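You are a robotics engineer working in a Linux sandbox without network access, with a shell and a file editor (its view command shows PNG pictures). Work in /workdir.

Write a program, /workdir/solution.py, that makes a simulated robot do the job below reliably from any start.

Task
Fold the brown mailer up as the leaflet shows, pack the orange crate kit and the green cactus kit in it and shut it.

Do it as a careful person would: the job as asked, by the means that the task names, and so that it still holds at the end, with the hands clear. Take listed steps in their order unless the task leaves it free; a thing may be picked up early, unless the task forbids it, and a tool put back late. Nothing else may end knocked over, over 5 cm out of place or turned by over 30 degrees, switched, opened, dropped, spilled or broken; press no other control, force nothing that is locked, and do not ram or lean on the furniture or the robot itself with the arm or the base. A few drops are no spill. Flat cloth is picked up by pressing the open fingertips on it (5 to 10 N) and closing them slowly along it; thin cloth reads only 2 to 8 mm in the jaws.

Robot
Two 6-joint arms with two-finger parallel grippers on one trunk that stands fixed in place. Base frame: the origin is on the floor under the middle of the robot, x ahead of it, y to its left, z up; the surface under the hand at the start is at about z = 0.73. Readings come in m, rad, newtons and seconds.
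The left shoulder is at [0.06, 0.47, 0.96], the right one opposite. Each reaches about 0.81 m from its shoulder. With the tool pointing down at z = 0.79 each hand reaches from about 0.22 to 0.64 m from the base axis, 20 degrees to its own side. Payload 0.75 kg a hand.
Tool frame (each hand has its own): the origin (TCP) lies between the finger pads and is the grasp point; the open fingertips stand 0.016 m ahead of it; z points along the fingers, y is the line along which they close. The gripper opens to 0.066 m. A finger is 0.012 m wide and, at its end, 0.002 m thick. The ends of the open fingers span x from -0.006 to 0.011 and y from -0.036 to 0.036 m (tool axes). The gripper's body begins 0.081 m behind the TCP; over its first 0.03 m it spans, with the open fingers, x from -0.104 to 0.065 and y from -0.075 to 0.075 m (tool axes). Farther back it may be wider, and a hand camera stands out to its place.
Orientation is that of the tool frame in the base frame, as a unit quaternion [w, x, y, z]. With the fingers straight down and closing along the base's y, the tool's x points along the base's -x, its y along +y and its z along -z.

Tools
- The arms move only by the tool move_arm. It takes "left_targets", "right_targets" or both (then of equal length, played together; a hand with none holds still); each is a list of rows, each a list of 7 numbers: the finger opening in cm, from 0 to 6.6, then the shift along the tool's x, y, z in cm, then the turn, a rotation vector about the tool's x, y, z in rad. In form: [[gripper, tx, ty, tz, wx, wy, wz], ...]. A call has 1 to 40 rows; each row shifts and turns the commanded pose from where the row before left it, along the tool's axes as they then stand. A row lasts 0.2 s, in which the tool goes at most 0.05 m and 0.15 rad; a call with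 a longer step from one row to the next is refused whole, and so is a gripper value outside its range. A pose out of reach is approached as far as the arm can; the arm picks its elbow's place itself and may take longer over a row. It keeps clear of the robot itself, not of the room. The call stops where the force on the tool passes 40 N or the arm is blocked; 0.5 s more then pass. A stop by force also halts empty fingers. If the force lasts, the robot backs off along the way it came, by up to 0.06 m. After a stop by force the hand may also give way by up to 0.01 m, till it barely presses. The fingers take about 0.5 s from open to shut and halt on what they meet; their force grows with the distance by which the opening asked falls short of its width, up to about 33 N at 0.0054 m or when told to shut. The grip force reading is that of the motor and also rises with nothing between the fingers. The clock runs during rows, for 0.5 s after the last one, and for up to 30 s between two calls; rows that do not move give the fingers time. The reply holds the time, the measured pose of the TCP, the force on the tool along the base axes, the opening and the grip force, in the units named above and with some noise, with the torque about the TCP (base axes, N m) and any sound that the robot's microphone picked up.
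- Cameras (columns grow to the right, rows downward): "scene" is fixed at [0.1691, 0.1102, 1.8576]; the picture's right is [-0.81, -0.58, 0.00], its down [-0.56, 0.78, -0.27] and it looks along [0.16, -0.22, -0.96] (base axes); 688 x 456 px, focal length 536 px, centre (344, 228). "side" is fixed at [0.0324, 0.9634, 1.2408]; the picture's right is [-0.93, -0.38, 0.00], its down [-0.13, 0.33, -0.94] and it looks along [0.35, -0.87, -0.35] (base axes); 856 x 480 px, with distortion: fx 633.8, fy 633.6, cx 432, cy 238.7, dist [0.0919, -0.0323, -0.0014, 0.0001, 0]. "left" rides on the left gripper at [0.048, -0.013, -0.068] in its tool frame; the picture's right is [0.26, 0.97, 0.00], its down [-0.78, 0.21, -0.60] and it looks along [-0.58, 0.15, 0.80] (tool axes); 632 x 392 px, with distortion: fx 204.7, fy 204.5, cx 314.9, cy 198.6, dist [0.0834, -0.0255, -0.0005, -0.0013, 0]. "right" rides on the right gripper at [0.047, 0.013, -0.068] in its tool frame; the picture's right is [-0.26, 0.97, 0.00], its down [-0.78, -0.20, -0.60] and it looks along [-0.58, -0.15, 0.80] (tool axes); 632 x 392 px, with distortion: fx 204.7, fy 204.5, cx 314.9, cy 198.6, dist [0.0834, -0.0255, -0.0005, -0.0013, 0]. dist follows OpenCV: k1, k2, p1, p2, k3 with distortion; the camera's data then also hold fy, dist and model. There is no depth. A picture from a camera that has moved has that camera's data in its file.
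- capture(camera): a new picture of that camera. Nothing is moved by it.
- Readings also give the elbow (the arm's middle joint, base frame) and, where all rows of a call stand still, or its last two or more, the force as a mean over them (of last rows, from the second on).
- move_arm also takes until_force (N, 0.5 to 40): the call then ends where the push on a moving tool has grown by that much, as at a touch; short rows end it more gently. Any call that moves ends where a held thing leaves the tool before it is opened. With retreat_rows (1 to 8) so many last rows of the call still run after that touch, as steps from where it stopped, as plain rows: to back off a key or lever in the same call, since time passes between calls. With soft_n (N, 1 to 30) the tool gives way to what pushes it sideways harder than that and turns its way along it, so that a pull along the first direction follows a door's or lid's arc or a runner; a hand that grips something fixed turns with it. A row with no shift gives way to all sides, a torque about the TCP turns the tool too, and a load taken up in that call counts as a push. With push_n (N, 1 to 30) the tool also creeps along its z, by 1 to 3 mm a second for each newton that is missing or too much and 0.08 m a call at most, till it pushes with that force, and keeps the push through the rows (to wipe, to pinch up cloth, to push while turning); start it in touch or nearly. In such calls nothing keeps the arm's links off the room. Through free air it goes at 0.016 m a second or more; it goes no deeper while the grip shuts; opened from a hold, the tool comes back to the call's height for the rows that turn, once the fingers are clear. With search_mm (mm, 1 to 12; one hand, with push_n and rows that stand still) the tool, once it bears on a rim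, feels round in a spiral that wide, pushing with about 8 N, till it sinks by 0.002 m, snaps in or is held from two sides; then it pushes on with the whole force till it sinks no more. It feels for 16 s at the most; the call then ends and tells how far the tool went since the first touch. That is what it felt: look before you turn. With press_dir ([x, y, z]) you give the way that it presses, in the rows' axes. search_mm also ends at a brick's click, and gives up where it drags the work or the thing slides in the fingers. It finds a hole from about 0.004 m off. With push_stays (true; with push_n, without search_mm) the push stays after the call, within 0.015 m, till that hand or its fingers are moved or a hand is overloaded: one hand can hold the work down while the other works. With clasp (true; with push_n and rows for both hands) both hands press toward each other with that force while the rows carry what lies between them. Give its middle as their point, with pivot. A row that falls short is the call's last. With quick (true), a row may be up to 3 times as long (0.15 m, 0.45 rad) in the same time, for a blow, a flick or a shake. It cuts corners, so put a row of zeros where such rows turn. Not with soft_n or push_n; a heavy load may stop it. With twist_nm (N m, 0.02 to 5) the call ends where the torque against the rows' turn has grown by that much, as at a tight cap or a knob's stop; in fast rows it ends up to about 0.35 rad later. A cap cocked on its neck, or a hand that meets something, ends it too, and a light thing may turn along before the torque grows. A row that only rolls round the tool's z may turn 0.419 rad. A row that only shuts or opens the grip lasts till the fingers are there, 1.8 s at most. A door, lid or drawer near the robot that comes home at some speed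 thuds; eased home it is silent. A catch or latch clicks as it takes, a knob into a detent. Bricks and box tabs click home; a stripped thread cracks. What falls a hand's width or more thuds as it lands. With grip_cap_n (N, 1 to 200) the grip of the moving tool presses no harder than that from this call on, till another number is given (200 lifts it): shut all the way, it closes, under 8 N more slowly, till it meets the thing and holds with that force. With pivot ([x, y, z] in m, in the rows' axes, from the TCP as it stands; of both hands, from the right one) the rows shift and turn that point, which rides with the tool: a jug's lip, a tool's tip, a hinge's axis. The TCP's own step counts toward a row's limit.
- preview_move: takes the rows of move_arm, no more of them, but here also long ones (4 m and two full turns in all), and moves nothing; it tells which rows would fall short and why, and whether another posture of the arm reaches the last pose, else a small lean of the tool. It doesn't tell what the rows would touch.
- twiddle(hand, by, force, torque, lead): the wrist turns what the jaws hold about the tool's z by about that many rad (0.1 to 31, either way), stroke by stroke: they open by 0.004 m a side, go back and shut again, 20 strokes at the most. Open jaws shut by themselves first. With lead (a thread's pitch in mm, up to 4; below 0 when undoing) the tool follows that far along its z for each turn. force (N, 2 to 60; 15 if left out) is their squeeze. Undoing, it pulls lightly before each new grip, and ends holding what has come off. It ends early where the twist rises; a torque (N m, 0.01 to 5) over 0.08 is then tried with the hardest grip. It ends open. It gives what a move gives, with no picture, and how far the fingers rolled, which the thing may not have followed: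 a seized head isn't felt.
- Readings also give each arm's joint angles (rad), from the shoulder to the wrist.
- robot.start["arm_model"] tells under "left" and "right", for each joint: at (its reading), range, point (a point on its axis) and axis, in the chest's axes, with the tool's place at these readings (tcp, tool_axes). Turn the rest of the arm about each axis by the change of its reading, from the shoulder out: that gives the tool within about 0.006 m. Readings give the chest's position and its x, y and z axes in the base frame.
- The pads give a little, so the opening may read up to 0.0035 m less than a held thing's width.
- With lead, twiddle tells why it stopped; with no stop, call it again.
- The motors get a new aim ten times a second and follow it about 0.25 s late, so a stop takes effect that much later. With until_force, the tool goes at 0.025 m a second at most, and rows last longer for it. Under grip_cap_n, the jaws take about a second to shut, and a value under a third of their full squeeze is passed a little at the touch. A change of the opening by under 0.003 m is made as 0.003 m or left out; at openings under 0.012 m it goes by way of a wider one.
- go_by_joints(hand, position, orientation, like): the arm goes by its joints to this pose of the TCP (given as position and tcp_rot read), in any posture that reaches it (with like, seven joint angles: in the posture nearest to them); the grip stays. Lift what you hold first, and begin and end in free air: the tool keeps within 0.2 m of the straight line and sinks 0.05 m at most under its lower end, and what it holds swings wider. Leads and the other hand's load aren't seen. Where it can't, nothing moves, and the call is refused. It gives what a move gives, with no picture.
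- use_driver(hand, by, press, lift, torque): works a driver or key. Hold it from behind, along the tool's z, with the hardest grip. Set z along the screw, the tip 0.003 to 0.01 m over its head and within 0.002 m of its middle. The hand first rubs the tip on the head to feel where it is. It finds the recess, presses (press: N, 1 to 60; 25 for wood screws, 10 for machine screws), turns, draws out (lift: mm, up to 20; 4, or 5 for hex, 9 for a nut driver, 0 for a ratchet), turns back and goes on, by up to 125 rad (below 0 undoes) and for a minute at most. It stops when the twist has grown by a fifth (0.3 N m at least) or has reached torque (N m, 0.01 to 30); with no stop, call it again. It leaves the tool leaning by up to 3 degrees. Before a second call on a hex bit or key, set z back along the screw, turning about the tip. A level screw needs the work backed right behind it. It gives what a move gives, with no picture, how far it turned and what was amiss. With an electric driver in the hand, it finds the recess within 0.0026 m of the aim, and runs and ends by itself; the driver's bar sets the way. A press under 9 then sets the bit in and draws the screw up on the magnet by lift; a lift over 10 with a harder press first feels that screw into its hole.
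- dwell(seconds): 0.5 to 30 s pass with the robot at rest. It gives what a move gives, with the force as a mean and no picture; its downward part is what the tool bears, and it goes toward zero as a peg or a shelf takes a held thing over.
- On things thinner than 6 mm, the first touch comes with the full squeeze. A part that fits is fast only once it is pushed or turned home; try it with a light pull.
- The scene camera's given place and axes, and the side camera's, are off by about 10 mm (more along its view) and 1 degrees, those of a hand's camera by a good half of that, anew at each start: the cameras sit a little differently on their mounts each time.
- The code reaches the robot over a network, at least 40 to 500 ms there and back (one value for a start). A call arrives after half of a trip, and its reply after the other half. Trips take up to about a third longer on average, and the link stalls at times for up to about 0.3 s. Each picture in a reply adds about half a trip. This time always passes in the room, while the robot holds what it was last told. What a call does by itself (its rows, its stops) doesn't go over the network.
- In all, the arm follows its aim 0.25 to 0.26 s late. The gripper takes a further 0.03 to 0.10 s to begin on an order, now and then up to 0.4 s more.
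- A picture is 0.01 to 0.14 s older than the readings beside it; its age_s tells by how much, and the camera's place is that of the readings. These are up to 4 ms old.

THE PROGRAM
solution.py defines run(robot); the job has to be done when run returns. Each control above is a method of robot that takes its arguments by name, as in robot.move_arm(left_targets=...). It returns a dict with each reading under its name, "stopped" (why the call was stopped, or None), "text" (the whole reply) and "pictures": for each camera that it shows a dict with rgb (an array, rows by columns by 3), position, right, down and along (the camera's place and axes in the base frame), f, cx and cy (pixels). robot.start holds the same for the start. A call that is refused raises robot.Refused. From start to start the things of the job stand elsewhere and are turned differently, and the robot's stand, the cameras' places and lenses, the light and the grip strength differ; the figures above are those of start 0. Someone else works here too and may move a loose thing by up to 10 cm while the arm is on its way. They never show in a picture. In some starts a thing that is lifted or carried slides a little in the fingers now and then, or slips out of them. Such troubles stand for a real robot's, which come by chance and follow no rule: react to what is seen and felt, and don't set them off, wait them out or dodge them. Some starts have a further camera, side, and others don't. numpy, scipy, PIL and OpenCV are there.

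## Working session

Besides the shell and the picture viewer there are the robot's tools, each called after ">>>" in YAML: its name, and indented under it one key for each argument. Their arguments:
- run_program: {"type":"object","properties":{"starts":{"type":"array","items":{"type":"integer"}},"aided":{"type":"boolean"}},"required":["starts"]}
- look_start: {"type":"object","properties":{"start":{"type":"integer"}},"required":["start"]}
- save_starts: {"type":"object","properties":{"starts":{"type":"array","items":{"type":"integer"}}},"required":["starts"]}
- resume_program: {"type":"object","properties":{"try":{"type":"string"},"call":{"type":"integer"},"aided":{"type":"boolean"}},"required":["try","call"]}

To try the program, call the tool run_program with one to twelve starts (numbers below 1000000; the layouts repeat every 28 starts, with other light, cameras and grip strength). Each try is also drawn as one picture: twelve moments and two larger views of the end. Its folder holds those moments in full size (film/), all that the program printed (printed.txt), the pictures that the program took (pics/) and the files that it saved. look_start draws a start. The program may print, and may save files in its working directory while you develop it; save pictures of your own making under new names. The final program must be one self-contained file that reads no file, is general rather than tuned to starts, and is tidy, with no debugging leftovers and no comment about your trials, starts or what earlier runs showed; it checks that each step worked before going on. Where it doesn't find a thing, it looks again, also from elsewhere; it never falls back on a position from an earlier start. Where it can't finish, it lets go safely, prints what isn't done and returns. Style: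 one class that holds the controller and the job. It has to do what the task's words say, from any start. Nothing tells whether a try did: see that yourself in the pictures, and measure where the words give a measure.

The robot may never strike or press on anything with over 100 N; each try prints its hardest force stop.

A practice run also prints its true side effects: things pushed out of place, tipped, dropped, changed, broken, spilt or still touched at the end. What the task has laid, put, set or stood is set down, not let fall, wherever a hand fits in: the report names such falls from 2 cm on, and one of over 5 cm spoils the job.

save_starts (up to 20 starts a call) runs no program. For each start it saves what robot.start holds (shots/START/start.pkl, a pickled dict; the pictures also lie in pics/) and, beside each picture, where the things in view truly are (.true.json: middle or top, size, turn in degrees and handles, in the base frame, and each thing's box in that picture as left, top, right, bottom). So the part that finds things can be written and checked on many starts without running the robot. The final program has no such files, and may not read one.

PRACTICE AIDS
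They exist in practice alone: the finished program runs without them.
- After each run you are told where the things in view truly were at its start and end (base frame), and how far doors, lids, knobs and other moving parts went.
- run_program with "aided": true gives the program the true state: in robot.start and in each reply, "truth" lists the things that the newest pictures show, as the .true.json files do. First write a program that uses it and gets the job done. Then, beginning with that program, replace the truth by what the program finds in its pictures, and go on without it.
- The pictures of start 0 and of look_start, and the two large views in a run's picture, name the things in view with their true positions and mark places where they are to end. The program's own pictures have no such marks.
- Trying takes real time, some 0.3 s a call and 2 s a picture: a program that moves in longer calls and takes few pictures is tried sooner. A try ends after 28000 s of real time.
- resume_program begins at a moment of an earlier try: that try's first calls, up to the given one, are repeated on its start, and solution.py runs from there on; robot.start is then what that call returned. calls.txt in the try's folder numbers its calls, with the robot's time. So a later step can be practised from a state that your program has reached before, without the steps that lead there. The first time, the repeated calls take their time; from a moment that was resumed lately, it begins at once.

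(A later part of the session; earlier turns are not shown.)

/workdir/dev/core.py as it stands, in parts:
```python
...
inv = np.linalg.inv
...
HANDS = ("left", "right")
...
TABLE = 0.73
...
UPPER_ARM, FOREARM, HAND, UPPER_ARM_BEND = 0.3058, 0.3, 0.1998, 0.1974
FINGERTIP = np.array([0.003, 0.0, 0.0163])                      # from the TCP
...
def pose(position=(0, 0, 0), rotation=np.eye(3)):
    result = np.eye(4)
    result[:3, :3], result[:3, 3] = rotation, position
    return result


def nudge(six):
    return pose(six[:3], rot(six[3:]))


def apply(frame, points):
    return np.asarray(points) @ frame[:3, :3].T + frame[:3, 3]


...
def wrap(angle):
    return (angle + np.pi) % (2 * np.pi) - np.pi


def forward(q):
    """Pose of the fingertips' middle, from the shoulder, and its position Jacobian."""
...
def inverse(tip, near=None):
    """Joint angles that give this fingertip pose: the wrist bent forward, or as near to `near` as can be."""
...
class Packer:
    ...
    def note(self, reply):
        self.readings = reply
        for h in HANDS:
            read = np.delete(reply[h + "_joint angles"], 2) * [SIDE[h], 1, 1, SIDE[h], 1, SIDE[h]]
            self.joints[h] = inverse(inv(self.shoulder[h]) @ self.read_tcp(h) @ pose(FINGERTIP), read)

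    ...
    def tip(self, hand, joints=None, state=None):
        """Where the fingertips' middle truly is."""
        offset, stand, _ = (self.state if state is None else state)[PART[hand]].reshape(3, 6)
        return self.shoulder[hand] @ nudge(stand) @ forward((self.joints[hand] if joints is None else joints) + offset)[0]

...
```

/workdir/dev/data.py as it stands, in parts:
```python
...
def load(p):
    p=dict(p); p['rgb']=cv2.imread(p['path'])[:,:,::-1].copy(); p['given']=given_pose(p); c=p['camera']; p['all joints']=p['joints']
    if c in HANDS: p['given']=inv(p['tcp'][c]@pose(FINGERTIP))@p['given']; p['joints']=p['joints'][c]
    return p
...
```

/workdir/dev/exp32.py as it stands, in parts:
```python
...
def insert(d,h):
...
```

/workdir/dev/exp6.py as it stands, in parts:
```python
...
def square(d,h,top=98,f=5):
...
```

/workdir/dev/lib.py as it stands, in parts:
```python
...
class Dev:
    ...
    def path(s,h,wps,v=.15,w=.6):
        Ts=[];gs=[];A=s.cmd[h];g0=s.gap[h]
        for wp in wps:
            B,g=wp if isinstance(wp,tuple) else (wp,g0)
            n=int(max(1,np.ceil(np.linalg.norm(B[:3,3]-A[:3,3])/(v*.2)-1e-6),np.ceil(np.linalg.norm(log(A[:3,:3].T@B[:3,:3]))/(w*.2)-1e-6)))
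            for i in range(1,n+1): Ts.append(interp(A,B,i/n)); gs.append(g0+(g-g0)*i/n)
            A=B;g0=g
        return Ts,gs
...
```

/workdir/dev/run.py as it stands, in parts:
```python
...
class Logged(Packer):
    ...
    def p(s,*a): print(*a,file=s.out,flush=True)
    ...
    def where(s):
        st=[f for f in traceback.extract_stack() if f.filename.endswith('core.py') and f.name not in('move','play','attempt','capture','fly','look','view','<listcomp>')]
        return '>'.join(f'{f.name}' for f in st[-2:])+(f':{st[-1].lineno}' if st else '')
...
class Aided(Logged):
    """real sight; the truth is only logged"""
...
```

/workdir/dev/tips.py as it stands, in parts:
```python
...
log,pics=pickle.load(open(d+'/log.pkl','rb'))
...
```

```bash
cd /workdir && sed -n 76,200p src/r_walls.py; cat src/s_sides.py
```

```text
    def fold_back(self):
        """Pushes the back wall far over; the lid meets the holding hand and bends back instead of going along."""
        def at(angle, x=48):
            radius, *tool = (np.interp(angle, PUSH[:, 0], column) for column in PUSH.T[1:])
            point = self.on("right", "back", (x, 56.5 + radius, -3), {"back": angle})
            push = np.interp(angle, [start, 90, 115, 130], [0, 2, 2.5, 5])
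            return self.spot("right", point, *tool), 0, push * self.toward("right", turn(0, angle)[:, 2])

        start = min(self.fold["back"], self.fold["back"] + self.fold["lid"] / 2)
        self.fly(gap=0, right=[self.spot("right", (170, 0, 120), 190, 60, 60),
                               self.spot("right", (180, 80, 110), 190, 30, 40), at(start - 10, 170)[0]],
                 left=[self.spot("left", (130, -30, 110), 180, 80, 0), self.spot("left", (30, -45, 80), 90, 65, -90)])
        self.hold("left", (0, -40), 90, 56, -90, force=20)
        self.drag("left", WALLS_AT, 0.025)
        self.move(speed=0.1, right=[at(start - 10, 160)[0], at(start - 10)[0]])
        self.move(speed=0.07, rest=15, right=[at(a) for a in np.linspace(start, 165, 14)])
        self.move(speed=0.1, right=[at(a)[0] for a in np.linspace(165, 66, 8)[1:]])
        self.move(right=at(66, 170)[0])
        self.fold.update(back=74, lid=-10)
        self.lift("left", by=75)
        self.fly(left=self.spot("left", (60, -95, 85), 90, 79, -90), right=self.spot("right", (190, 40, 120), 190, 40, 50))
        self.look("back", "lid")
        return self.fold["back"] > 64

    def fold_front(self):
        """Sweeps the front wall up and presses it far over, until it stays nearly upright."""
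        def at(angle, gap=OPEN, off=0, depth=14):
            key = self.swinger("left", "front", 55, -90)
            if angle >= 79:
                return key(63.5 - depth, angle, gap=gap)[:2]
            frame = key(63.5, angle, gap=gap)[0]
            across = frame[:3, 1] * np.sign(frame[2, 1])
            frame = shifted(frame, (frame[:3, 2] * depth - across * off) / 1000)
            return shifted(frame, [0, 0, max(TABLE + 0.001 - frame[2, 3] + across[2] * gap / 2, 0)]), gap

        def push(angle):
            force = np.interp(angle, [start, start + 12], [0, 3]) * turn(0, -angle)[:, 2]
            force[1] += np.interp(angle, [20, 35, 70], [1.5, 2, 0])
            return *at(angle, np.interp(angle, [40, 90], [OPEN, 0.025])), self.toward("left", force)

        self.fly(left=self.spot("left", (55, -95, 85), 90, 79, -90),
                 right=[self.spot("right", (180, 30, 120), 190, 45, 55), self.spot("right", (100, 20, 90), 180, 55, 80)])
        self.hold("right", (70, 24), 178, 56, 83, force=21)
        for force in (14, 20, 25, 30):
            start = min(self.fold["front"], 70)
            self.move(speed=0.1, left=[at(start, off=9, depth=-25), at(start, off=9)])
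            self.move(speed=0.07, left=[push(a) for a in np.linspace(start, 157, 16)])
            self.move(rest=8, left=(*at(157, 0.025), [0, 0, -force]))
            self.probe(f"press {force}")
            self.move(speed=0.08, left=[at(a, 0.025) for a in np.linspace(157, 68, 6)] + [at(68, 0.04, depth=-25)])
            self.fold.update({"front": 84, "left front ear": -30, "right front ear": -30})
            self.look("front", "left front ear", "right front ear")
            if self.fold["front"] >= 84:
                break
        self.fly(left=[self.spot("left", (130, -70, 130), 90, 79, -90), self.spot("left", (170, -20, 140), 180, 80, 0)])
        self.lift("right", by=20)
        self.move(right=self.beside("right", self.goal["right"][0], 45, -20, 60))
        self.stand_by(*HANDS)
        self.look("front")
        return self.fold["front"] >= 80

    def hold_floor(self, hand, x, y, slope, place, within):
        """Stands two fingertips on the floor between the walls, and keeps the box in its place."""
        self.fly(gap=0.026, **{hand: [self.spot(hand, (150, 0, 130), 180, 60, 90),
                                      self.spot(hand, (x + 25, y, 120), 172, slope, 180)]})
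        self.hold(hand, (x, y), 172, slope, 180, gap=0.026, force=18)
        self.drag(hand, place, within)

    def leave_floor(self, hand):
        self.lift(hand, by=100)
        self.fly(**{hand: self.spot(hand, (150, 0, 130), 180, 60, 90)})

    def fold_ears(self, hand):
        """Folds one end's ears in, and lays the wing flat again that served as a handle."""
        wing, ears = own(hand, "wing"), [own(hand, wall + " ear") for wall in ("back", "front")]
        self.hold_floor(OTHER[hand], 5, -10, 72, EARS_AT, 0.012)
        if self.fold[wing] > 14:
            self.fly(**{hand: self.spot(hand, (190, 20, 190), 180, 60, 20)})
            self.crease(hand, "wing", (112, 186), 232, 1, -32, -2, 86 - self.fold["back"])
            self.stand_by(hand)
        self.fly(gap=0, **{hand: self.spot(hand, (190, 30, 85), 180, 31, 25)})
        for wall, ear in zip(("back", "front"), ears):
            if self.fold[ear] < 55:
                self.fold_ear(hand, wall)
        self.leave_floor(OTHER[hand])
        self.stand_by(*HANDS)
        self.look(wing, *ears, "back", "front")
        return self.fold[wing] < 14 and min(self.fold[ear] for ear in ears) > 55

    def fold_ear(self, hand, wall):
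        ear, sign = wall + " ear", 1 if wall == "back" else -1

        def at(angle, *by):
            lean = np.interp(angle, [0, 40], [self.fold[wall], 83])
            point = self.on(hand, ear, (128, sign * 79, -3), {ear: angle, wall: lean})
            point[2] = 22
            frame = self.spot(hand, point, 180 + sign * np.interp(angle, [0, 90, 170], [8, -5, -24]), 35, 25)
            return self.beside(hand, frame, *by) if by else frame

        start = self.angle(hand, ear) - 22
        self.fly(gap=0, **{hand: at(start, *ray(start + 12) * [40, -40 * sign], 20)})
        self.look(wall)
        self.move(speed=0.15, **{hand: at(start)})
        for part in np.array_split(np.linspace(start + 15, 174, 14), 4):
            self.move(speed=0.07, **{hand: [at(a) for a in part]})
            self.probe("ear")
            expect(self.lag(hand) < 0.02 and self.lag(OTHER[hand]) < 0.015, f"the {ear} is stuck")
        self.move(speed=0.06, **{hand: [at(a) for a in np.linspace(174, 70, 5)[1:]]})
        self.move(**{hand: at(70, 70, 0, 35)})
        self.fold[own(hand, ear)] = 87
        self.fold[wall] -= 6
class Sides:
    def raise_side(self, hand):
        """Pries a side flap up and swings it against the ears; it springs back to where the jaws can get under it."""
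        def under(outer, top, inner, along):
            x, z = ([88, 1.5] + 63 * ray(outer) + 7 * ray(outer + top)
                    + along * ray(outer + top + inner) + 3.5 * ray(outer + top + inner - 90))
            return self.spot(hand, (x, 0, max(z, 3)), 180, 45, 90)

        outer, top, inner = (own(hand, name) for name in ("outer", "top", "inner"))
        if self.fold[inner] + self.fold[top] + 2 * self.fold[outer] < 7:
            self.pry(hand, self.swinger(hand, "inner", 0, 90), 62, 46, 8)
            self.fold[inner] = 10
        first = under(0, 0, 10, 56)
        self.fly(gap=0, **{hand: [self.spot(hand, (250, 0, 55), 180, 55, 90), self.beside(hand, first, 24, 0, -5)]})
        self.move(speed=0.07, **{hand: [raised(first, -5), under(2, 3, 20, 50), under(8, 6, 26, 42), under(20, 8, 30, 38),
                                        under(40, 8, 30, 38), under(60, 8, 28, 38), under(80, 8, 28, 38)]})
        self.move(speed=0.12, **{hand: [under(60, 5, 20, 38), under(40, 0, 15, 38), under(30, 0, 10, 42)]})
        self.fold.update({outer: 32, top: 6, inner: 19})
        self.fly(gap=0.057, **{hand: [self.beside(hand, under(30, 0, 10, 42), 45, 0, -10),
                                      self.spot(hand, (255, -10, 90), 180, 50, 90)]})
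        self.look(outer, inner)
        expect(self.fold[outer] >= 18, "the side flap did not come up")

    def on_strip(self, hand, outer, slope, back=0, gap=0, push=0):
        """A key frame with the inner wall between the fingers and their tips at the outer wall's top crease."""
        x, z = [88, 1.5] + 63 * ray(outer) + (back - 1) * ray(slope)
        frame = self.spot(hand, (x, -18, z), 180, slope, 90) @ pose(rotation=turn(1, min(11 - 0.3 * slope, 0)))
        return frame, gap / 1000, self.toward(hand, -push * np.insert(ray(outer), 1, 0))

    def curl_side(self, hand):
        """Clamps the inner wall and the narrow top strip as one, and bends the crease that they hang on."""
        def at(*key, **more):
            return self.on_strip(hand, *key, **more)

        start = self.angle(hand, "outer")
        slope = max(start + 8, 42)
        self.move(speed=0.1, **{hand: [at(start, slope + 10, 85, 60), at(start, slope + 8, 40, 56),
                                       at(start, slope + 2, 0, 40), at(start, slope, 0, 14)]})
        expect(self.pinch(hand), "the jaws missed the side flap")
        self.move(spin=0.5, rest=2, **{hand: [at(start - 3, slope + 15, push=2), at(24, 76, push=3),
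                                              at(14, 88, push=3), at(8, 96, push=2)]})
        self.probe("twist")
        self.move(speed=0.1, **{hand: [at(22, 86), at(38, 84)]})
        self.fold.update({own(hand, "outer"): 38, own(hand, "top"): 44, own(hand, "inner"): 12})

    def let_side_go(self, hand):
        self.grip(hand, 0.04)
        self.fold[own(hand, "outer")] = 30
        self.move(speed=0.15, **{hand: self.on_strip(hand, 36, 80, 75, 50)})
        self.fly(gap=0.057, **{hand: [self.spot(hand, (225, -10, 115), 180, 60, 90), self.spot(hand, (215, 0, 70), 180, 47, 90)]})
        self.look(own(hand, "outer"), own(hand, "inner"))
        expect(self.angle(hand, "top") + self.angle(hand, "inner") > 35, "the side flap did not curl")

    def hold_upright(self, hand, wall, force):
        """Pinches a wall's folded ear from above, draws the wall upright by it and presses the ear on the floor.

        Without a force it eases the wall back instead, to where friction keeps it.
        """
        ear, sign = wall + " ear", 1 if wall == "back" else -1

        def at(angle, height=0):
            point = self.on(hand, ear, (123, sign * (89 - 2.5 * sign), 1.5), {wall: angle, ear: 90})
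            frame = self.spot(hand, point + [0, -0.18 * height, height], 180, 90, -90)
            return frame @ pose(rotation=turn(1, angle - 70 if wall == "back" else 82 - angle))

        self.fly(gap=0.056, **{hand: at(self.fold[wall], 45)})
        self.look(wall)
        start = self.fold[wall]
        self.move(speed=0.12, **{hand: [self.beside(hand, at(start), 3, 0, 0), (at(start), 0.012)]})
        expect(self.pinch(hand), f"the jaws missed the {ear}")
        self.move(speed=0.04, spin=0.3, rest=1,
                  **{hand: [(at(a), 0, [0, 0, -max(force, 4) * n / 3]) for n, a in enumerate(np.linspace(start, 94, 4))]})
        self.fold[wall] = 91
        if not force:
            self.move(speed=0.02, spin=0.15, rest=1, **{hand: at(90)})
            self.fold[wall] = 87

    def leave_ear(self, hand):
        frame = self.goal[hand][0]
        self.move(**{hand: frame})
        self.grip(hand, 0.038)
        self.move(speed=0.1, **{hand: frame @ pose(mm(0, 0, -60))})

    def across_side(self, hand, pad, slope, gap, force=(0, 0)):
        """A key frame with the jaws across a side wall; the outer fingertip and the force are given as (x, z)."""
        x, z = pad + gap / 2 * ray(slope + 90)
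        frame = self.spot(hand, (x, np.interp(slope, [46, 57, 85], [8, -16, -9]), z), 180, slope, 90)
        frame = frame @ pose(rotation=turn(1, np.interp(slope, [50, 80], [-5, -21])))
        return frame, gap / 1000, self.toward(hand, [force[0], 0, force[1]])

    def behind_side(self, hand, outer, slope, below, push):
        """A key frame with the outer fingertip behind the outer wall, so far below its top."""
        pad = [88, 1.5] + 63 * ray(outer) + 1.5 * ray(outer - 90) - below * ray(max(slope, outer))
        return self.across_side(hand, pad, slope, 57, push * ray(outer + 90))

    def astride_side(self, hand, height, slope, gap, down=2.0, inward=0.0):
        return self.across_side(hand, np.array([89.5, height]), slope, gap, (-inward, -down))

    def close_side(self, hand):
        """Comes in low: the upper fingertip tips the inner wall over the ears, which brings the outer wall against them."""
        entry = [self.across_side(hand, np.array(pad), 44, 57) for pad in ((220, 16), (160, 16))]
        self.fly(gap=0.057, **{hand: entry[0][0]})
        self.move(speed=0.08, **{hand: entry[1:] + [self.behind_side(hand, *key) for key in (
            (26, 44, 8, 1), (40, 44, 10, 1.5), (52, 46, 12, 1.5))]})
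        self.fold.update({own(hand, "outer"): 80, own(hand, "top"): 54, own(hand, "inner"): 20,
                          own(hand, "back ear"): 86, own(hand, "front ear"): 86})
        self.probe("closed")

    def roll_over(self, hand):
        """The lower fingertip stands the outer wall up, the upper one swings the inner wall down behind the ears."""
        self.move(speed=0.08, **{hand: [self.behind_side(hand, *key) for key in (
            (70, 50, 13, 1.5), (82, 54, 14, 2), (91, 57, 16, 2.5))]})
        self.probe("up")
        self.fold.update({own(hand, "outer"): 90, own(hand, "top"): 81, own(hand, "inner"): 98,
                          own(hand, "back ear"): 90, own(hand, "front ear"): 90})
        for keys in (((46, 65, 60, 1.5, 2), (34, 73, 55, 2, 1.5), (26, 81, 47, 2, 1), (21, 89, 38, 2, 0)),
                     ((20, 92, 32, 1, 0), (20, 88, 24, 1, 0), (20, 85, 18, 1, 0), (20, 85, 14, 1, 0))):
            self.move(speed=0.04, spin=0.3, **{hand: [self.astride_side(hand, *key) for key in keys]})
            self.probe("in")
            expect(self.lag(hand) < 0.018, "the side wall does not roll")

    def clamp_side(self, hand, force=0, lean=0):
        """Shuts the jaws on a rolled side wall and leaves them, without force, where they have got to."""
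        frame = self.astride_side(hand, 22, 90 + lean, 10)[0]
        self.move(**{hand: (frame, None, [0, 0, -force])})
        expect(0.005 < self.grip(hand, 0) < 0.014, "the side wall does not close")
        self.move(**{hand: pose(self.tip(hand)[:3, 3], frame[:3, :3])})
        self.probe("clamped")

    def rock(self, hand):
        """Rocks the clamped jaws inward: that shears the inner wall down, and its tabs find their slots as it is let go."""
        def at(lean, force):
            return pose(point, self.astride_side(hand, 22, 90 + lean, 10)[0][:3, :3]), None, [0, 0, -force]

        point = self.goal[hand][0][:3, 3]
        self.move(spin=0.3, rest=2, **{hand: [(self.goal[hand][0], None, [0, 0, -6]), at(8, 7)]})
        self.probe("rocked")
        self.move(spin=0.3, **{hand: at(5, 3)})
        self.grip(hand, 0.022)
        self.move(**{hand: at(0, 0)})
        self.probe("opened")

    def carry(self, hand, place):
        """Moves the box by a finished side wall to a place, and turns it square."""
        self.clamp_side(hand)
        held = inv(self.mailer()) @ self.goal[hand][0]
        self.state[PART["mailer"]] = *place, rad(-90)
        self.doubt(0.004, 2)
        self.move(speed=0.06, spin=0.3, **{hand: self.mailer() @ held})
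        self.grip(hand, 0.03)

    def tamp(self, hand):
        """Presses on a rolled wall from above, harder and harder, until its tabs drop in."""
        rim = self.spot(hand, (84.5, -7, 67), 180, 86, 90) @ pose(rotation=turn(1, -21))
        self.grip(hand, 0)
        self.fly(**{hand: raised(rim, 14)})
        for force in (4, 8, 14, 20):
            self.move(speed=0.04, rest=2, **{hand: [rim, (rim, 0, [0, 0, -force])]})
            self.probe(f"tamp {force}")
            if "click" in self.heard:
                break
        self.lift(hand, by=30)

    def fold_side(self, hand):
        """Stands the outer wall up, rolls the inner wall over the ears and presses its tabs into the floor.

        The walls must stand upright for that. Until a finished side keeps them so, the other hand holds
        the back wall during the roll, and then draws the front wall's ear into the lightly clamped side.
        """
        holder, first, self.heard = OTHER[hand], not self.latched, ""
        self.hold_floor(holder, 15 if first else 24, -17, 68, SIDES_AT, 0.008 if first else 0.02)
        self.fly(gap=OPEN, **{hand: self.spot(hand, (190, -20, 110), 180, 80, 90)})
        self.raise_side(hand)
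        self.curl_side(hand)
        if first:
            self.lift(holder, by=100)
            self.fly(gap=0.04, **{holder: [self.spot(holder, (70, -40, 140), 180, 85, 150),
                                           self.spot(holder, (90, -40, 140), 180, 90, 0)]})
            if self.fold["front"] < 86:
                self.hold_upright(holder, "front", 0)
                self.leave_ear(holder)
                self.probe("front")
            self.hold_upright(holder, "back", 13)
            self.probe("back")
        self.let_side_go(hand)
        self.close_side(hand)
        self.roll_over(hand)
        for _ in range(6):
            if "click" not in self.heard:
                self.clamp_side(hand, lean=-5)
                self.rock(hand)
        self.grip(hand, 0.022)
        self.move(speed=0.1, **{hand: (raised(self.goal[hand][0], 62), 0.03)})
        if "click" not in self.heard:
            self.tamp(hand)
        if "click" in self.heard:
            self.latched.add(hand)
        if first:
            self.leave_ear(holder)
            self.fly(**{holder: self.spot(holder, (140, -40, 140), 180, 90, 0)})
        else:
            self.leave_floor(holder)
        self.stand_by(holder)
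        if hand in self.latched:
            self.fly(gap=0.04, **{hand: self.astride_side(hand, 85, 90, 10)[0]})
            self.look()
            self.carry(hand, SIDES_AT if first else PACKING_AT)
            self.lift(hand, by=70)
        self.fly(**{hand: self.spot(hand, (150, -25, 130), 180, 80, 80)})
        self.stand_by(hand)
        self.look(*(own(hand, name) for name in ("outer", "top", "inner")), "back", "front")
        return hand in self.latched
```

```bash
cd /workdir && cat dev/tips.py | head -30; grep -n "^50[0-9]\|^51[0-9]" runs/110_start161/calls.txt | cut -c1-80 | head -0; python3 - <<'EOF'
import pickle
L,P=pickle.load(open('/workdir/runs/110_start161/log.pkl','rb'))
print([(r['ncall'],round(r['clock'],1)) for r in L if 500<=r['ncall']<=520 or 308<=r['ncall']<=320])
EOF
```

```text
"""tips.py run start hand t0 t1 : fingertip (calibrated) in the true mailer frame, per call"""
import sys,glob,pickle; sys.path.insert(0,'/workdir/dev')
from run import *
run,start,h,t0,t1=sys.argv[1:6]
d=glob.glob(f'/workdir/runs/{int(run):03d}_start{start}')[0]
log,pics=pickle.load(open(d+'/log.pkl','rb'))
s=Aided.__new__(Aided); s.__dict__.update(pickle.load(open(sorted(glob.glob(d+'/ck_*'))[0],'rb'))); s.truth=dict(s.truth)
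for r in log:
    for t in r.get('truth',[]): s.truth[t['name'].replace('brown mailer ','')]=t
    if float(t0)<=r['clock']<=float(t1):
        s.note(r); s.state[-3:]=s.true_place()+s.gauge; T=inv(s.mailer())@s.tip(h); g=r[h+'_finger_gap']
        a,b=(apply(T,[0,k*g/2,0])*1000 for k in(1,-1))
        print(f"{r['clock']:.1f} mid",T[:3,3]*1000,'pads',a,b,'F',s.mailer()[:3,:3].T@r[h+'_ft_force'],(r['stopped'] or '')[:40])
[(308, 449.5), (309, 450.6), (313, 454.7), (314, 455.9), (315, 457.9), (316, 459.2), (317, 461.0), (318, 465.0), (319, 466.5), (320, 467.7), (503, 711.8), (504, 712.7), (508, 716.4), (509, 717.7), (510, 719.7), (511, 721.1), (512, 723.0), (513, 727.0), (514, 728.5), (515, 729.7), (519, 734.7), (520, 735.8)]
```

```bash
cd /workdir && python3 dev/tips.py 110 161 right 449 460; python3 dev/tips.py 110 161 left 711 728;  cat dev/pics.py | head -12; python3 dev/pics.py 110 161 left 53 54
```

```text
449.5 mid [186.4 -18.  111.3] pads [154.  -18.5 117.7] [218.8 -17.5 104.9] F [ 6.4 -4.   0.7] 
450.6 mid [188.7   5.   36.4] pads [156.4   4.7  43.3] [221.    5.2  29.5] F [ 2.5 -3.6  2.8] 
454.7 mid [188.1   2.6   7.5] pads [155.7   2.2  14.2] [220.5   3.    0.8] F [ 4.5 -3.6  2. ] 
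455.9 mid [186.9   2.1   7.2] pads [154.5   1.3  13.7] [219.3   2.9   0.7] F [14.8 -1.1  7.4] 
457.9 mid [170.6   1.1  50.2] pads [138.2   0.   56.8] [202.9   2.1  43.6] F [ 7.5  1.3 -2.3] 
459.2 mid [183.2   1.3  78.2] pads [150.8   1.   84.8] [215.5   1.6  71.6] F [-6.4  4.7 -3.6] 
711.8 mid [-193.   -22.1  101.9] pads [-225.2  -18.    97.5] [-160.8  -26.3  106.2] F [-3.6 -8.1  1.1] 
712.7 mid [-192.3   -0.6   33.6] pads [-224.5    3.5   28.7] [-160.2   -4.7   38.4] F [-3.2 -8.2  2.2] 
716.4 mid [-190.6   -0.5    7.5] pads [-222.7    3.6    2.5] [-158.5   -4.6   12.5] F [-4.6 -7.6  3.2] 
717.7 mid [-152.5  -19.3    7.2] pads [-184.2  -13.     1.9] [-120.8  -25.6   12.5] F [-2.6 -4.1  1.7] 
719.7 mid [-146.7  -17.2   42.3] pads [-178.6  -11.6   37.4] [-114.8  -22.9   47.2] F [-1.1  0.2 -5.3] 
721.1 mid [-155.1   -2.5   85.3] pads [-187.2    1.4   80.4] [-122.9   -6.5   90.2] F [ 0.5  0.5 -4.8] 
723.0 mid [-238.4  -11.6   -6.7] pads [-238.4  -11.6   -6.7] [-238.4  -11.6   -6.7] F [-1.7 -9.7  7.8] 
727.0 mid [-88.1  -4.7  92.9] pads [-88.1  -4.7  92.9] [-88.1  -4.7  92.9] F [-4.3 -8.   2.9] 
"""python3 dev/pics.py run start camera look... : one camera's pictures of these looks, 3 in a row (optionally cropped: CROP=x0,y0,x1,y1)"""
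import sys,os,pickle,glob,cv2,numpy as np
d=glob.glob(f'/workdir/runs/{int(sys.argv[1]):03d}_start{sys.argv[2]}')[0]; log,pics=pickle.load(open(d+'/log.pkl','rb')); ims=[]
for n in map(int,sys.argv[4:]):
    for p in pics:
        if p['look']==n and p['names'] is not None and p['camera'] in sys.argv[3]:
            i=cv2.imread(d+'/'+p['file'])
            if 'CROP' in os.environ: a,b,c,e=map(int,os.environ['CROP'].split(',')); i=i[b:e,a:c]
            i=cv2.resize(i,(440,int(i.shape[0]*440/i.shape[1])),interpolation=cv2.INTER_AREA if i.shape[1]>440 else cv2.INTER_CUBIC); cv2.putText(i,str(n),(5,20),0,.6,(0,0,255),2); ims.append(i)
H=max(i.shape[0] for i in ims); ims=[np.pad(i,((0,H-i.shape[0]),(0,0),(0,0))) for i in ims]
while len(ims)%3: ims.append(ims[0]*0)
cv2.imwrite('/workdir/tmp/a.png',np.vstack([np.hstack(ims[i:i+3]) for i in range(0,len(ims),3)]))
```

View /workdir/tmp/a.png

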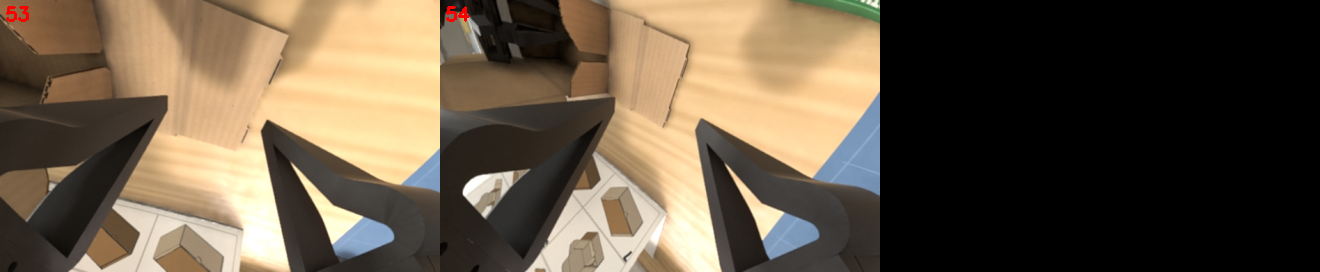

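```bash
cd /workdir && sed -i "s/sorted(glob.glob(d+'\/ck_\*'))\[0\]/sorted(glob.glob(d+'\/ck_*'))[-1]/; s/s.note(r); s.state\[-3:\]=/s.note(r); s.state=r['state'].copy(); s.state[-3:]=/" dev/tips.py && python3 dev/tips.py 110 161 right 450 462; python3 dev/tips.py 110 161 left 712 728; cat dev/looks.py | head -5; python3 dev/pics.py 110 141 left 7 13 14 27 29 30 2>&1 | tail -1; grep -n "find_kit\|locate_kit\|look" runs/110_start141/log.txt | wc -l; python3 - <<'EOF'
import pickle
L,P=pickle.load(open('/workdir/runs/110_start141/log.pkl','rb'))
print([(p['file'][:4],p['camera'][0],p['look'],p['ncall']) for p in P if 'pull' in p['where'] or 'find_kit' in p['where']])
L,P=pickle.load(open('/workdir/runs/110_start147/log.pkl','rb'))
print([(p['file'][:4],p['camera'][0],p['look'],p['ncall']) for p in P if 'pull' in p['where'] or 'find_kit' in p['where']])
EOF
```

```text
450.6 mid [187.6   3.7  36.4] pads [155.3   3.8  43.1] [220.    3.5  29.7] F [ 2.5 -3.6  2.8] 
454.7 mid [186.8   1.2   7.6] pads [154.4   1.2  14.1] [219.2   1.2   1.1] F [ 4.5 -3.6  2. ] 
455.9 mid [185.6   0.8   7.2] pads [153.2   0.3  13.5] [218.1   1.2   0.9] F [14.8 -1.2  7.4] 
457.9 mid [169.8  -0.   50.3] pads [137.4  -0.7  56.6] [202.2   0.6  43.9] F [ 7.5  1.3 -2.3] 
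459.2 mid [182.6   0.2  78.3] pads [150.1   0.3  84.6] [215.    0.1  71.9] F [-6.4  4.7 -3.6] 
461.0 mid [233.9   1.4   5.1] pads [233.9   1.4   5.1] [233.9   1.4   5.1] F [ 1.5 -2.5  5.1] 
712.7 mid [-190.9    1.1   36.9] pads [-223.1    1.    30.7] [-158.8    1.2   43. ] F [-3.2 -8.2  2.2] 
716.4 mid [-189.3    1.6   10.8] pads [-221.4    1.5    4.5] [-157.1    1.7   17. ] F [-4.6 -7.6  3.2] 
717.7 mid [-151.6  -17.4   10.5] pads [-183.6  -15.3    3.9] [-119.6  -19.4   17.1] F [-2.6 -4.1  1.7] 
719.7 mid [-145.5  -16.1   45.8] pads [-177.7  -14.6   39.7] [-113.4  -17.7   52. ] F [-1.1  0.2 -5.3] 
721.1 mid [-153.7   -2.1   89. ] pads [-185.9   -2.1   82.8] [-121.5   -2.1   95.1] F [ 0.5  0.5 -4.8] 
723.0 mid [-236.7   -0.7    1.8] pads [-236.7   -0.7    1.8] [-236.7   -0.7    1.8] F [-1.7 -9.7  7.8] 
727.0 mid [-86.8   1.7 102.2] pads [-86.8   1.7 102.2] [-86.8   1.7 102.2] F [-4.3 -8.   2.9] 
"""python3 dev/looks.py run start look... : the pictures of these looks, one row each"""
import sys,pickle,glob,cv2,numpy as np
d=glob.glob(f'/workdir/runs/{int(sys.argv[1]):03d}_start{sys.argv[2]}')[0]; log,pics=pickle.load(open(d+'/log.pkl','rb')); rows=[]
for n in map(int,sys.argv[3:]):
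    r=[cv2.imread(d+'/'+p['file']) for p in pics if p['look']==n and p['names'] is not None]
27
[('p017', 'l', 4, 30), ('p021', 'l', 7, 42), ('p029', 'l', 13, 60), ('p031', 'l', 15, 68), ('p039', 'l', 21, 86), ('p047', 'l', 27, 104), ('p049', 'l', 29, 112), ('p051', 'l', 31, 120)]
[('p017', 'l', 4, 30), ('p021', 'l', 7, 42), ('p029', 'l', 13, 59), ('p037', 'l', 19, 76), ('p045', 'l', 25, 93)]
```

```bash
cd /workdir && cat > dev/trail.py <<'EOF'
import sys,glob,pickle; sys.path.insert(0,'/workdir/dev')
from run import *
rows=[]
for d in sorted(glob.glob('/workdir/runs/110_start*')):
    log,pics=pickle.load(open(d+'/log.pkl','rb'))
    s=Aided.__new__(Aided); s.__dict__.update(pickle.load(open(sorted(glob.glob(d+'/ck_*'))[-1],'rb')))
    for r in log:
        if r['call']!='move_arm' or r['stopped'] or 'short' in r['text']: continue
        s.note(r); s.state=r['state']
        for h in HANDS:
            if h+'_targets' not in r['args'] or np.abs(r['goal'][h][2]).max()>0: continue
            T=s.tip(h)
            if T[2,3]<TABLE+0.02 or r[h+'_finger_gap']<0.012 and r[h+'_finger_gap']>0.001: continue
            # aims of the last rows
            A=[r['aim'][h]]
            for row in r['args'][h+'_targets'][::-1]: A.append(A[-1]@inv(nudge(np.r_[np.array(row[1:4])/100,row[4:]])))
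            Q=np.array([inverse(inv(s.shoulder[h])@a@pose(FINGERTIP),s.joints[h]) for a in A[::-1]])
            if np.abs(Q[-1]-Q[0]).max()<0.05: continue
            # direction of the last clear motion
            way=np.zeros(6); sp=np.zeros(6)
            for j in range(6):
                dq=Q[-1,j]-Q[:,j]; k=np.where(np.abs(dq)>0.035)[0]
                if len(k) and np.all(np.sign(dq[k[-1]])*np.diff(Q[k[-1]:,j])>-1e-4): way[j]=np.sign(dq[k[-1]]); sp[j]=abs(dq[k[-1]])/(len(Q)-1-k[-1])/0.2
            rows.append(dict(d=d[-3:],h=h,q=s.joints[h].copy(),e=wrap(Q[-1]-s.joints[h]),way=way,sp=sp,ez=(T-r['goal'][h][0])[:3,3]*1000,where=r['where'],J=forward(s.joints[h])[1]))
pickle.dump(rows,open('/workdir/tmp/trail.pkl','wb'))
print(len(rows),'rms goal err',np.sqrt(np.mean([r['ez']**2 for r in rows],0)))
for d in sorted({r['d'] for r in rows}):
  for h in HANDS:
    o=f'{d} {h[0]} '
    for j in range(6):
        for w in(1,-1):
            e=np.array([r['e'][j] for r in rows if r['d']==d and r['h']==h and r['way'][j]==w])*1000
            o+=f'{e.mean():5.1f}±{e.std():3.1f} ' if len(e)>1 else '    -     '
        o+='|'
    print(o)
EOF
python3 dev/trail.py
```

```text
601 rms goal err [ 2.5 19.6  4.6]
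140 l   3.5±4.7  -3.2±2.0 | 11.4±2.8 -12.0±7.1 |  3.1±4.2 -16.4±4.8 |  6.5±5.9   7.4±5.2 |  4.4±6.8  -0.2±6.1 |  2.4±8.0  -9.2±7.4 |
140 r   3.7±2.1  -7.0±4.1 |  6.7±3.1 -20.0±9.8 | 11.8±3.6  -4.7±13.4 |  4.0±7.4   5.2±4.3 | -1.0±7.0  -6.1±4.9 |  2.5±4.0  -6.0±7.1 |
141 l   1.2±3.7  -2.8±2.9 |  6.3±7.3 -16.2±10.3 |  0.2±8.0 -17.2±12.9 |  3.8±4.9   0.7±7.7 |  3.8±6.2  -3.9±6.9 |  2.1±6.5  -1.7±4.1 |
141 r   4.7±2.9  -2.8±4.0 |  6.3±2.1  -6.7±6.0 |  7.7±3.9  -9.2±3.2 |  0.1±13.6  -5.0±7.4 |  0.4±5.6  -2.1±4.7 |  7.7±4.2  -1.8±6.7 |
147 l   1.0±3.4  -3.6±2.2 | -0.2±6.6 -18.5±10.8 |  2.4±10.4   6.7±5.8 |  2.0±4.5  -0.9±8.0 | -0.0±8.5  -2.1±8.1 |  2.9±1.6  -7.5±4.7 |
147 r   2.4±4.1  -2.0±5.7 |  9.4±5.1  -6.8±4.8 |  5.8±5.7 -12.3±5.6 |  1.6±13.5  -6.1±6.5 |  4.4±5.9  -3.0±4.4 |  8.5±7.0   0.8±8.9 |
150 l   4.8±2.1  -3.3±2.4 |  9.8±7.3 -13.6±8.6 |  6.1±9.7  -9.0±4.9 | -3.3±7.6  -7.7±4.7 |  0.8±5.8  -3.9±4.8 | 10.5±4.1  -3.1±6.1 |
150 r   4.0±2.7  -1.6±3.3 |  7.3±8.3 -14.4±6.7 |  0.9±4.5 -12.2±4.4 | -2.4±7.6  -0.6±5.6 |  3.6±4.0   0.8±4.2 |  2.0±7.3  -4.3±6.6 |
153 l   4.0±3.7  -5.2±2.0 | -6.2±4.5 -30.3±9.5 |  3.5±5.9 -10.1±5.1 | -3.4±9.5 -10.3±10.0 |  0.3±4.4  -1.9±3.6 |  7.8±6.9  -3.9±3.6 |
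153 r  10.9±3.9  -1.1±3.2 | 12.2±2.5  -9.4±4.1 |  1.0±4.4 -17.1±5.8 |  3.1±6.3  -1.3±4.1 | -1.0±4.7  -2.8±3.2 | 11.1±5.6  -0.6±3.9 |
161 l   4.5±2.4  -4.2±3.6 |  3.1±6.7 -23.2±7.2 | 10.4±6.8  -2.2±8.7 | -2.9±6.6  -9.8±9.8 | -4.3±7.6  -8.7±7.3 | 10.6±10.1  -2.7±6.4 |
161 r   3.1±3.9  -6.9±5.2 |  8.5±7.7 -17.1±14.5 |  4.9±7.1 -10.8±7.8 | -0.9±9.5  -8.3±11.3 |  0.6±8.4  -2.9±5.7 |  8.1±7.9  -4.1±10.6 |
```

```bash
cd /workdir && cat > dev/trail2.py <<'EOF'
import pickle,numpy as np,sys; sys.path.insert(0,'/workdir/dev')
from core import *
np.set_printoptions(precision=1,suppress=True,linewidth=170)
R=pickle.load(open('/workdir/tmp/trail.pkl','rb'))
def grav(q):
    # torque proxy: point masses at elbow, wrist and hand
    def H(q):
        T=forward(q)[0]; w=T[:3,3]-T[:3,:3]@(FINGERTIP+[0,0,HAND]); el=UPPER_ARM*np.cos(q[1]+UPPER_ARM_BEND)
        c=apply(T,[-0.01,0,-0.13])
        return 9.81*(1.2*el+0.7*w[2]+1.0*c[2])
    return np.array([(H(q+1e-5*e)-H(q))/1e-5 for e in np.eye(6)])
for r in R: r['g']=grav(r['q'])
for j in range(6):
    out=[]
    for name,F in (('w',lambda r:[1,r['way'][j]]),('w+g',lambda r:[1,r['way'][j],r['g'][j]]),('w+g+wg',lambda r:[1,r['way'][j],r['g'][j],r['way'][j]*abs(r['g'][j])]),('+sp',lambda r:[1,r['way'][j],r['g'][j],r['way'][j]*abs(r['g'][j]),r['way'][j]*min(r['sp'][j],.6)]),('w+q',lambda r:[1,r['way'][j],r['q'][j]]),('w+allq',lambda r:[1,r['way'][j],*r['q']])):
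        res=[];n=0;C=[]
        for d in sorted({r['d'] for r in R}):
            for h in HANDS:
                S=[r for r in R if r['d']==d and r['h']==h and r['way'][j]]
                if len(S)<25: continue
                X=np.array([F(r) for r in S]);y=np.array([r['e'][j] for r in S])*1000
                c=np.linalg.lstsq(X,y,rcond=None)[0]; res+=list(y-X@c); n+=len(y)-X.shape[1]; C.append(c)
        out.append(f'{name} {np.sqrt(np.sum(np.square(res))/n):.1f}')
        if name=='+sp': CC=np.array(C)
    print(j+1,*out,'|',CC.mean(0),CC.std(0))
EOF
python3 dev/trail2.py
```

```text
1 w 3.6 w+g 3.6 w+g+wg 3.7 +sp 3.6 w+q 3.5 w+allq 3.2 | [ 3.9e-01  4.5e+00  2.2e+09 -3.1e+09 -1.3e+00] [2.0e+00 7.1e-01 8.3e+09 8.0e+09 1.5e+01]
2 w 8.8 w+g 7.4 w+g+wg 7.3 +sp 7.3 w+q 7.6 w+allq 7.4 | [12.8  5.7  1.9  0.7  7.6] [7.  6.7 0.9 0.6 3.6]
3 w 7.5 w+g 7.1 w+g+wg 7.0 +sp 6.9 w+q 7.1 w+allq 6.4 | [ 7.1 19.7  2.3 -3.3  7.8] [21.9 21.   5.8  5.  10.7]
4 w 8.3 w+g 8.2 w+g+wg 8.2 +sp 7.8 w+q 8.2 w+allq 6.9 | [-1.6 -0.1 -4.8  4.1 11.1] [ 4.4  1.3  9.4  8.4 11.8]
5 w 6.4 w+g 6.0 w+g+wg 6.1 +sp 6.0 w+q 6.4 w+allq 5.6 | [-1.1  0.9  5.5 -6.1 12.1] [ 2.8  1.4 14.   8.2  7.3]
6 w 7.2 w+g 7.1 w+g+wg 7.0 +sp 6.8 w+q 7.2 w+allq 6.4 | [ 0.3  5.  52.9 51.2 -0.8] [  2.8   3.6 604.7 593.3  18.9]
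```

```bash
cd /workdir && cat > dev/trail3.py <<'EOF'
exec(open('/workdir/dev/trail2.py').read().split('for j in range(6)')[0])
for j in (0,1,2,3,4):
    out=[]
    for g,share,G in ((.15,0,0),(.35,0,0),(.6,0,0),(1,0,0),(.3,.5,0),(.5,.5,0),(.3,.5,1),(.5,.5,1),(.7,.5,1)):
        res=[];near=[]
        for d in sorted({r['d'] for r in R}):
            for h in HANDS:
                t={1:STICK[j],-1:-STICK[j]}; last=None
                for n,r in enumerate([r for r in R if r['d']==d and r['h']==h and r['way'][j]]):
                    w=r['way'][j]; e=r['e'][j]-t[w]-G*(j==1)*0.0019*(r['g'][j]+7)
                    if n>5:
                        res.append(e)
                        if last['way'][j]==w and abs(last['q']-r['q']).max()<.35: near.append(e)
                    e=np.clip(e,-.012,.012); t[w]+=g*e; t[-w]+=g*e*share; last=r
        out.append(f'{g},{share},{G}: {np.median(np.abs(res))*1480:.1f}/{np.median(np.abs(near))*1480:.1f}')
    print(j+1,len(near),*out,sep='  ')
print(np.mean([r['g'][1] for r in R]),np.std([r['g'][1] for r in R]))
EOF
python3 dev/trail3.py
```

```text
1  42  0.15,0,0: 2.7/5.2  0.35,0,0: 3.0/4.3  0.6,0,0: 3.2/4.4  1,0,0: 3.7/5.9  0.3,0.5,0: 2.8/4.2  0.5,0.5,0: 2.9/4.3  0.3,0.5,1: 2.8/4.2  0.5,0.5,1: 2.9/4.3  0.7,0.5,1: 3.2/4.5
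2  61  0.15,0,0: 6.3/7.6  0.35,0,0: 5.4/5.5  0.6,0,0: 5.6/5.1  1,0,0: 6.5/5.1  0.3,0.5,0: 5.3/6.2  0.5,0.5,0: 5.6/5.2  0.3,0.5,1: 4.1/4.8  0.5,0.5,1: 4.4/4.5  0.7,0.5,1: 4.5/3.9
3  66  0.15,0,0: 5.0/6.4  0.35,0,0: 5.7/6.6  0.6,0,0: 6.2/7.1  1,0,0: 6.7/7.0  0.3,0.5,0: 5.5/6.5  0.5,0.5,0: 5.6/6.7  0.3,0.5,1: 5.5/6.5  0.5,0.5,1: 5.6/6.7  0.7,0.5,1: 6.3/7.3
4  25  0.15,0,0: 6.8/8.1  0.35,0,0: 6.7/9.2  0.6,0,0: 7.0/8.5  1,0,0: 8.0/5.8  0.3,0.5,0: 6.7/10.2  0.5,0.5,0: 6.5/8.3  0.3,0.5,1: 6.7/10.2  0.5,0.5,1: 6.5/8.3  0.7,0.5,1: 6.8/8.6
5  37  0.15,0,0: 5.9/7.5  0.35,0,0: 6.0/6.3  0.6,0,0: 6.5/4.6  1,0,0: 7.2/5.2  0.3,0.5,0: 5.8/6.1  0.5,0.5,0: 6.1/4.9  0.3,0.5,1: 5.8/6.1  0.5,0.5,1: 6.1/4.9  0.7,0.5,1: 6.3/4.6
-9.303712040530213 2.419596118663112
```

```bash
cd /workdir && python3 - <<'EOF'
import cv2,numpy as np
f=[f'runs/110_start141/p{n:03d}_left.png' for n in(21,29,31,47,51)]+['runs/110_start147/p021_left.png']
ims=[cv2.resize(cv2.imread(x),(474,294),interpolation=cv2.INTER_AREA) for x in f]
cv2.imwrite('tmp/a.png',np.vstack([np.hstack(ims[:3]),np.hstack(ims[3:])]))
import pickle,sys; sys.path.insert(0,'dev')
from run import *
L,P=pickle.load(open('runs/110_start141/log.pkl','rb'))
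s=Aided.__new__(Aided); s.__dict__.update(pickle.load(open(sorted(glob.glob('runs/110_start141/ck_*'))[-1],'rb')))
for r in L:
    if 60<=r['ncall']<=66 or 104<=r['ncall']<=118:
        s.note(r); s.state=r['state']; T=s.tip('left'); k=[t for t in r.get('truth',[]) if 'orange' in t['name']]
        print(r['ncall'],r['where'],T[:3,3]*1000,'goal',r['goal']['left'][0][:3,3]*1000,r['goal']['left'][2],'z',T[:3,2].round(2)*100,'F',np.array(r['left_ft_force']),k and (k[0]['centre'],k[0]['yaw'],k[0]['tilt']))
EOF
```

```text
61 park>pull_near:1370 [566.4 131.6 750.2] goal [565.8 129.2 750. ] [ 0.  0. -7.] z [ 26. -17. -95.] F [ 4.  -2.  13.8] ([0.574, 0.127, 0.738], 66.0, 0)
62 pull_near>slide:1081 [427.4 135.9 735.4] goal [435.8 129.2 750. ] [ 0.  0. -7.] z [ 23. -15. -96.] F [ 7.4 -7.2 -5.5] ([0.572, 0.128, 0.738], 66.0, 0)
63 pull_near>slide:1083 [421.8 141.8 736.5] goal [426.9 133.6 750. ] [ 0.  0. -7.] z [ 23. -15. -96.] F [ 7.8 -5.7 -5.6] ([0.572, 0.128, 0.738], 66.0, 0)
64 pull_near>lift:1074 [422.7 138.7 832.5] goal [426.9 133.6 840. ] [0. 0. 0.] z [ 24. -16. -96.] F [ 0.7 -0.2 -5.2] ([0.572, 0.128, 0.738], 66.0, 0)
65 pull_near>step_aside:1167 [307.9 356.4 931.1] goal [308. 355. 930.] [0. 0. 0.] z [   0.   -9. -100.] F [ 6.5 -4.2 -1.6] ([0.572, 0.128, 0.738], 66.0, 0)
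105 park>pull_near:1370 [563.6 132.9 750.2] goal [563.6 130.4 750. ] [ 0.  0. -7.] z [ 26. -17. -95.] F [ 4.5 -2.3 13.4] ([0.572, 0.127, 0.738], 66.0, 0)
106 pull_near>slide:1081 [424.8 136.  736.3] goal [433.6 130.4 750. ] [ 0.  0. -7.] z [ 23. -15. -96.] F [ 8.  -6.4 -6.4] ([0.572, 0.127, 0.738], 66.0, 0)
107 pull_near>slide:1083 [419.5 141.4 736.1] goal [424.8 133.6 750. ] [ 0.  0. -7.] z [ 23. -15. -96.] F [ 7.  -4.9 -6. ] ([0.572, 0.127, 0.738], 66.0, 0)
108 pull_near>lift:1074 [421.3 138.2 832.2] goal [424.8 133.6 840. ] [0. 0. 0.] z [ 24. -16. -96.] F [ 0.4 -1.4 -5.3] ([0.572, 0.127, 0.738], 66.0, 0)
109 pull_near>step_aside:1167 [307.5 353.7 932.4] goal [308. 355. 930.] [0. 0. 0.] z [   0.   -8. -100.] F [ 6.5 -4.1 -0.4] ([0.572, 0.127, 0.738], 66.0, 0)
111 park>pull_near:1368 [564.4 130.6 786.9] goal [566.7 129.7 790. ] [0. 0. 0.] z [ 25. -16. -96.] F [-4.9  4.   2.2] ([0.572, 0.127, 0.738], 66.0, 0)
113 park>pull_near:1370 [563.3 131.4 750.2] goal [563.6 130.5 750. ] [ 0.  0. -7.] z [ 25. -17. -95.] F [ 3.3 -1.9 12. ] ([0.572, 0.127, 0.738], 66.0, 0)
114 pull_near>slide:1081 [424.2 135.1 735.2] goal [433.6 130.5 750. ] [ 0.  0. -7.] z [ 23. -15. -96.] F [ 6.5 -6.8 -5.5] ([0.54, 0.14, 0.755], 65.0, 90)
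115 pull_near>slide:1083 [417.8 141.9 736.7] goal [424.4 134.2 750. ] [ 0.  0. -7.] z [ 23. -14. -96.] F [ 7.  -5.8 -6. ] ([0.54, 0.14, 0.755], 65.0, 90)
116 pull_near>lift:1074 [421.5 138.  832.6] goal [424.4 134.2 840. ] [0. 0. 0.] z [ 24. -16. -96.] F [ 0.5 -0.4 -5.4] ([0.54, 0.14, 0.755], 65.0, 90)
117 pull_near>step_aside:1167 [306.5 355.7 931.5] goal [308. 355. 930.] [0. 0. 0.] z [   0.   -9. -100.] F [ 6.1 -3.8  0.1] ([0.54, 0.14, 0.755], 65.0, 90)
```

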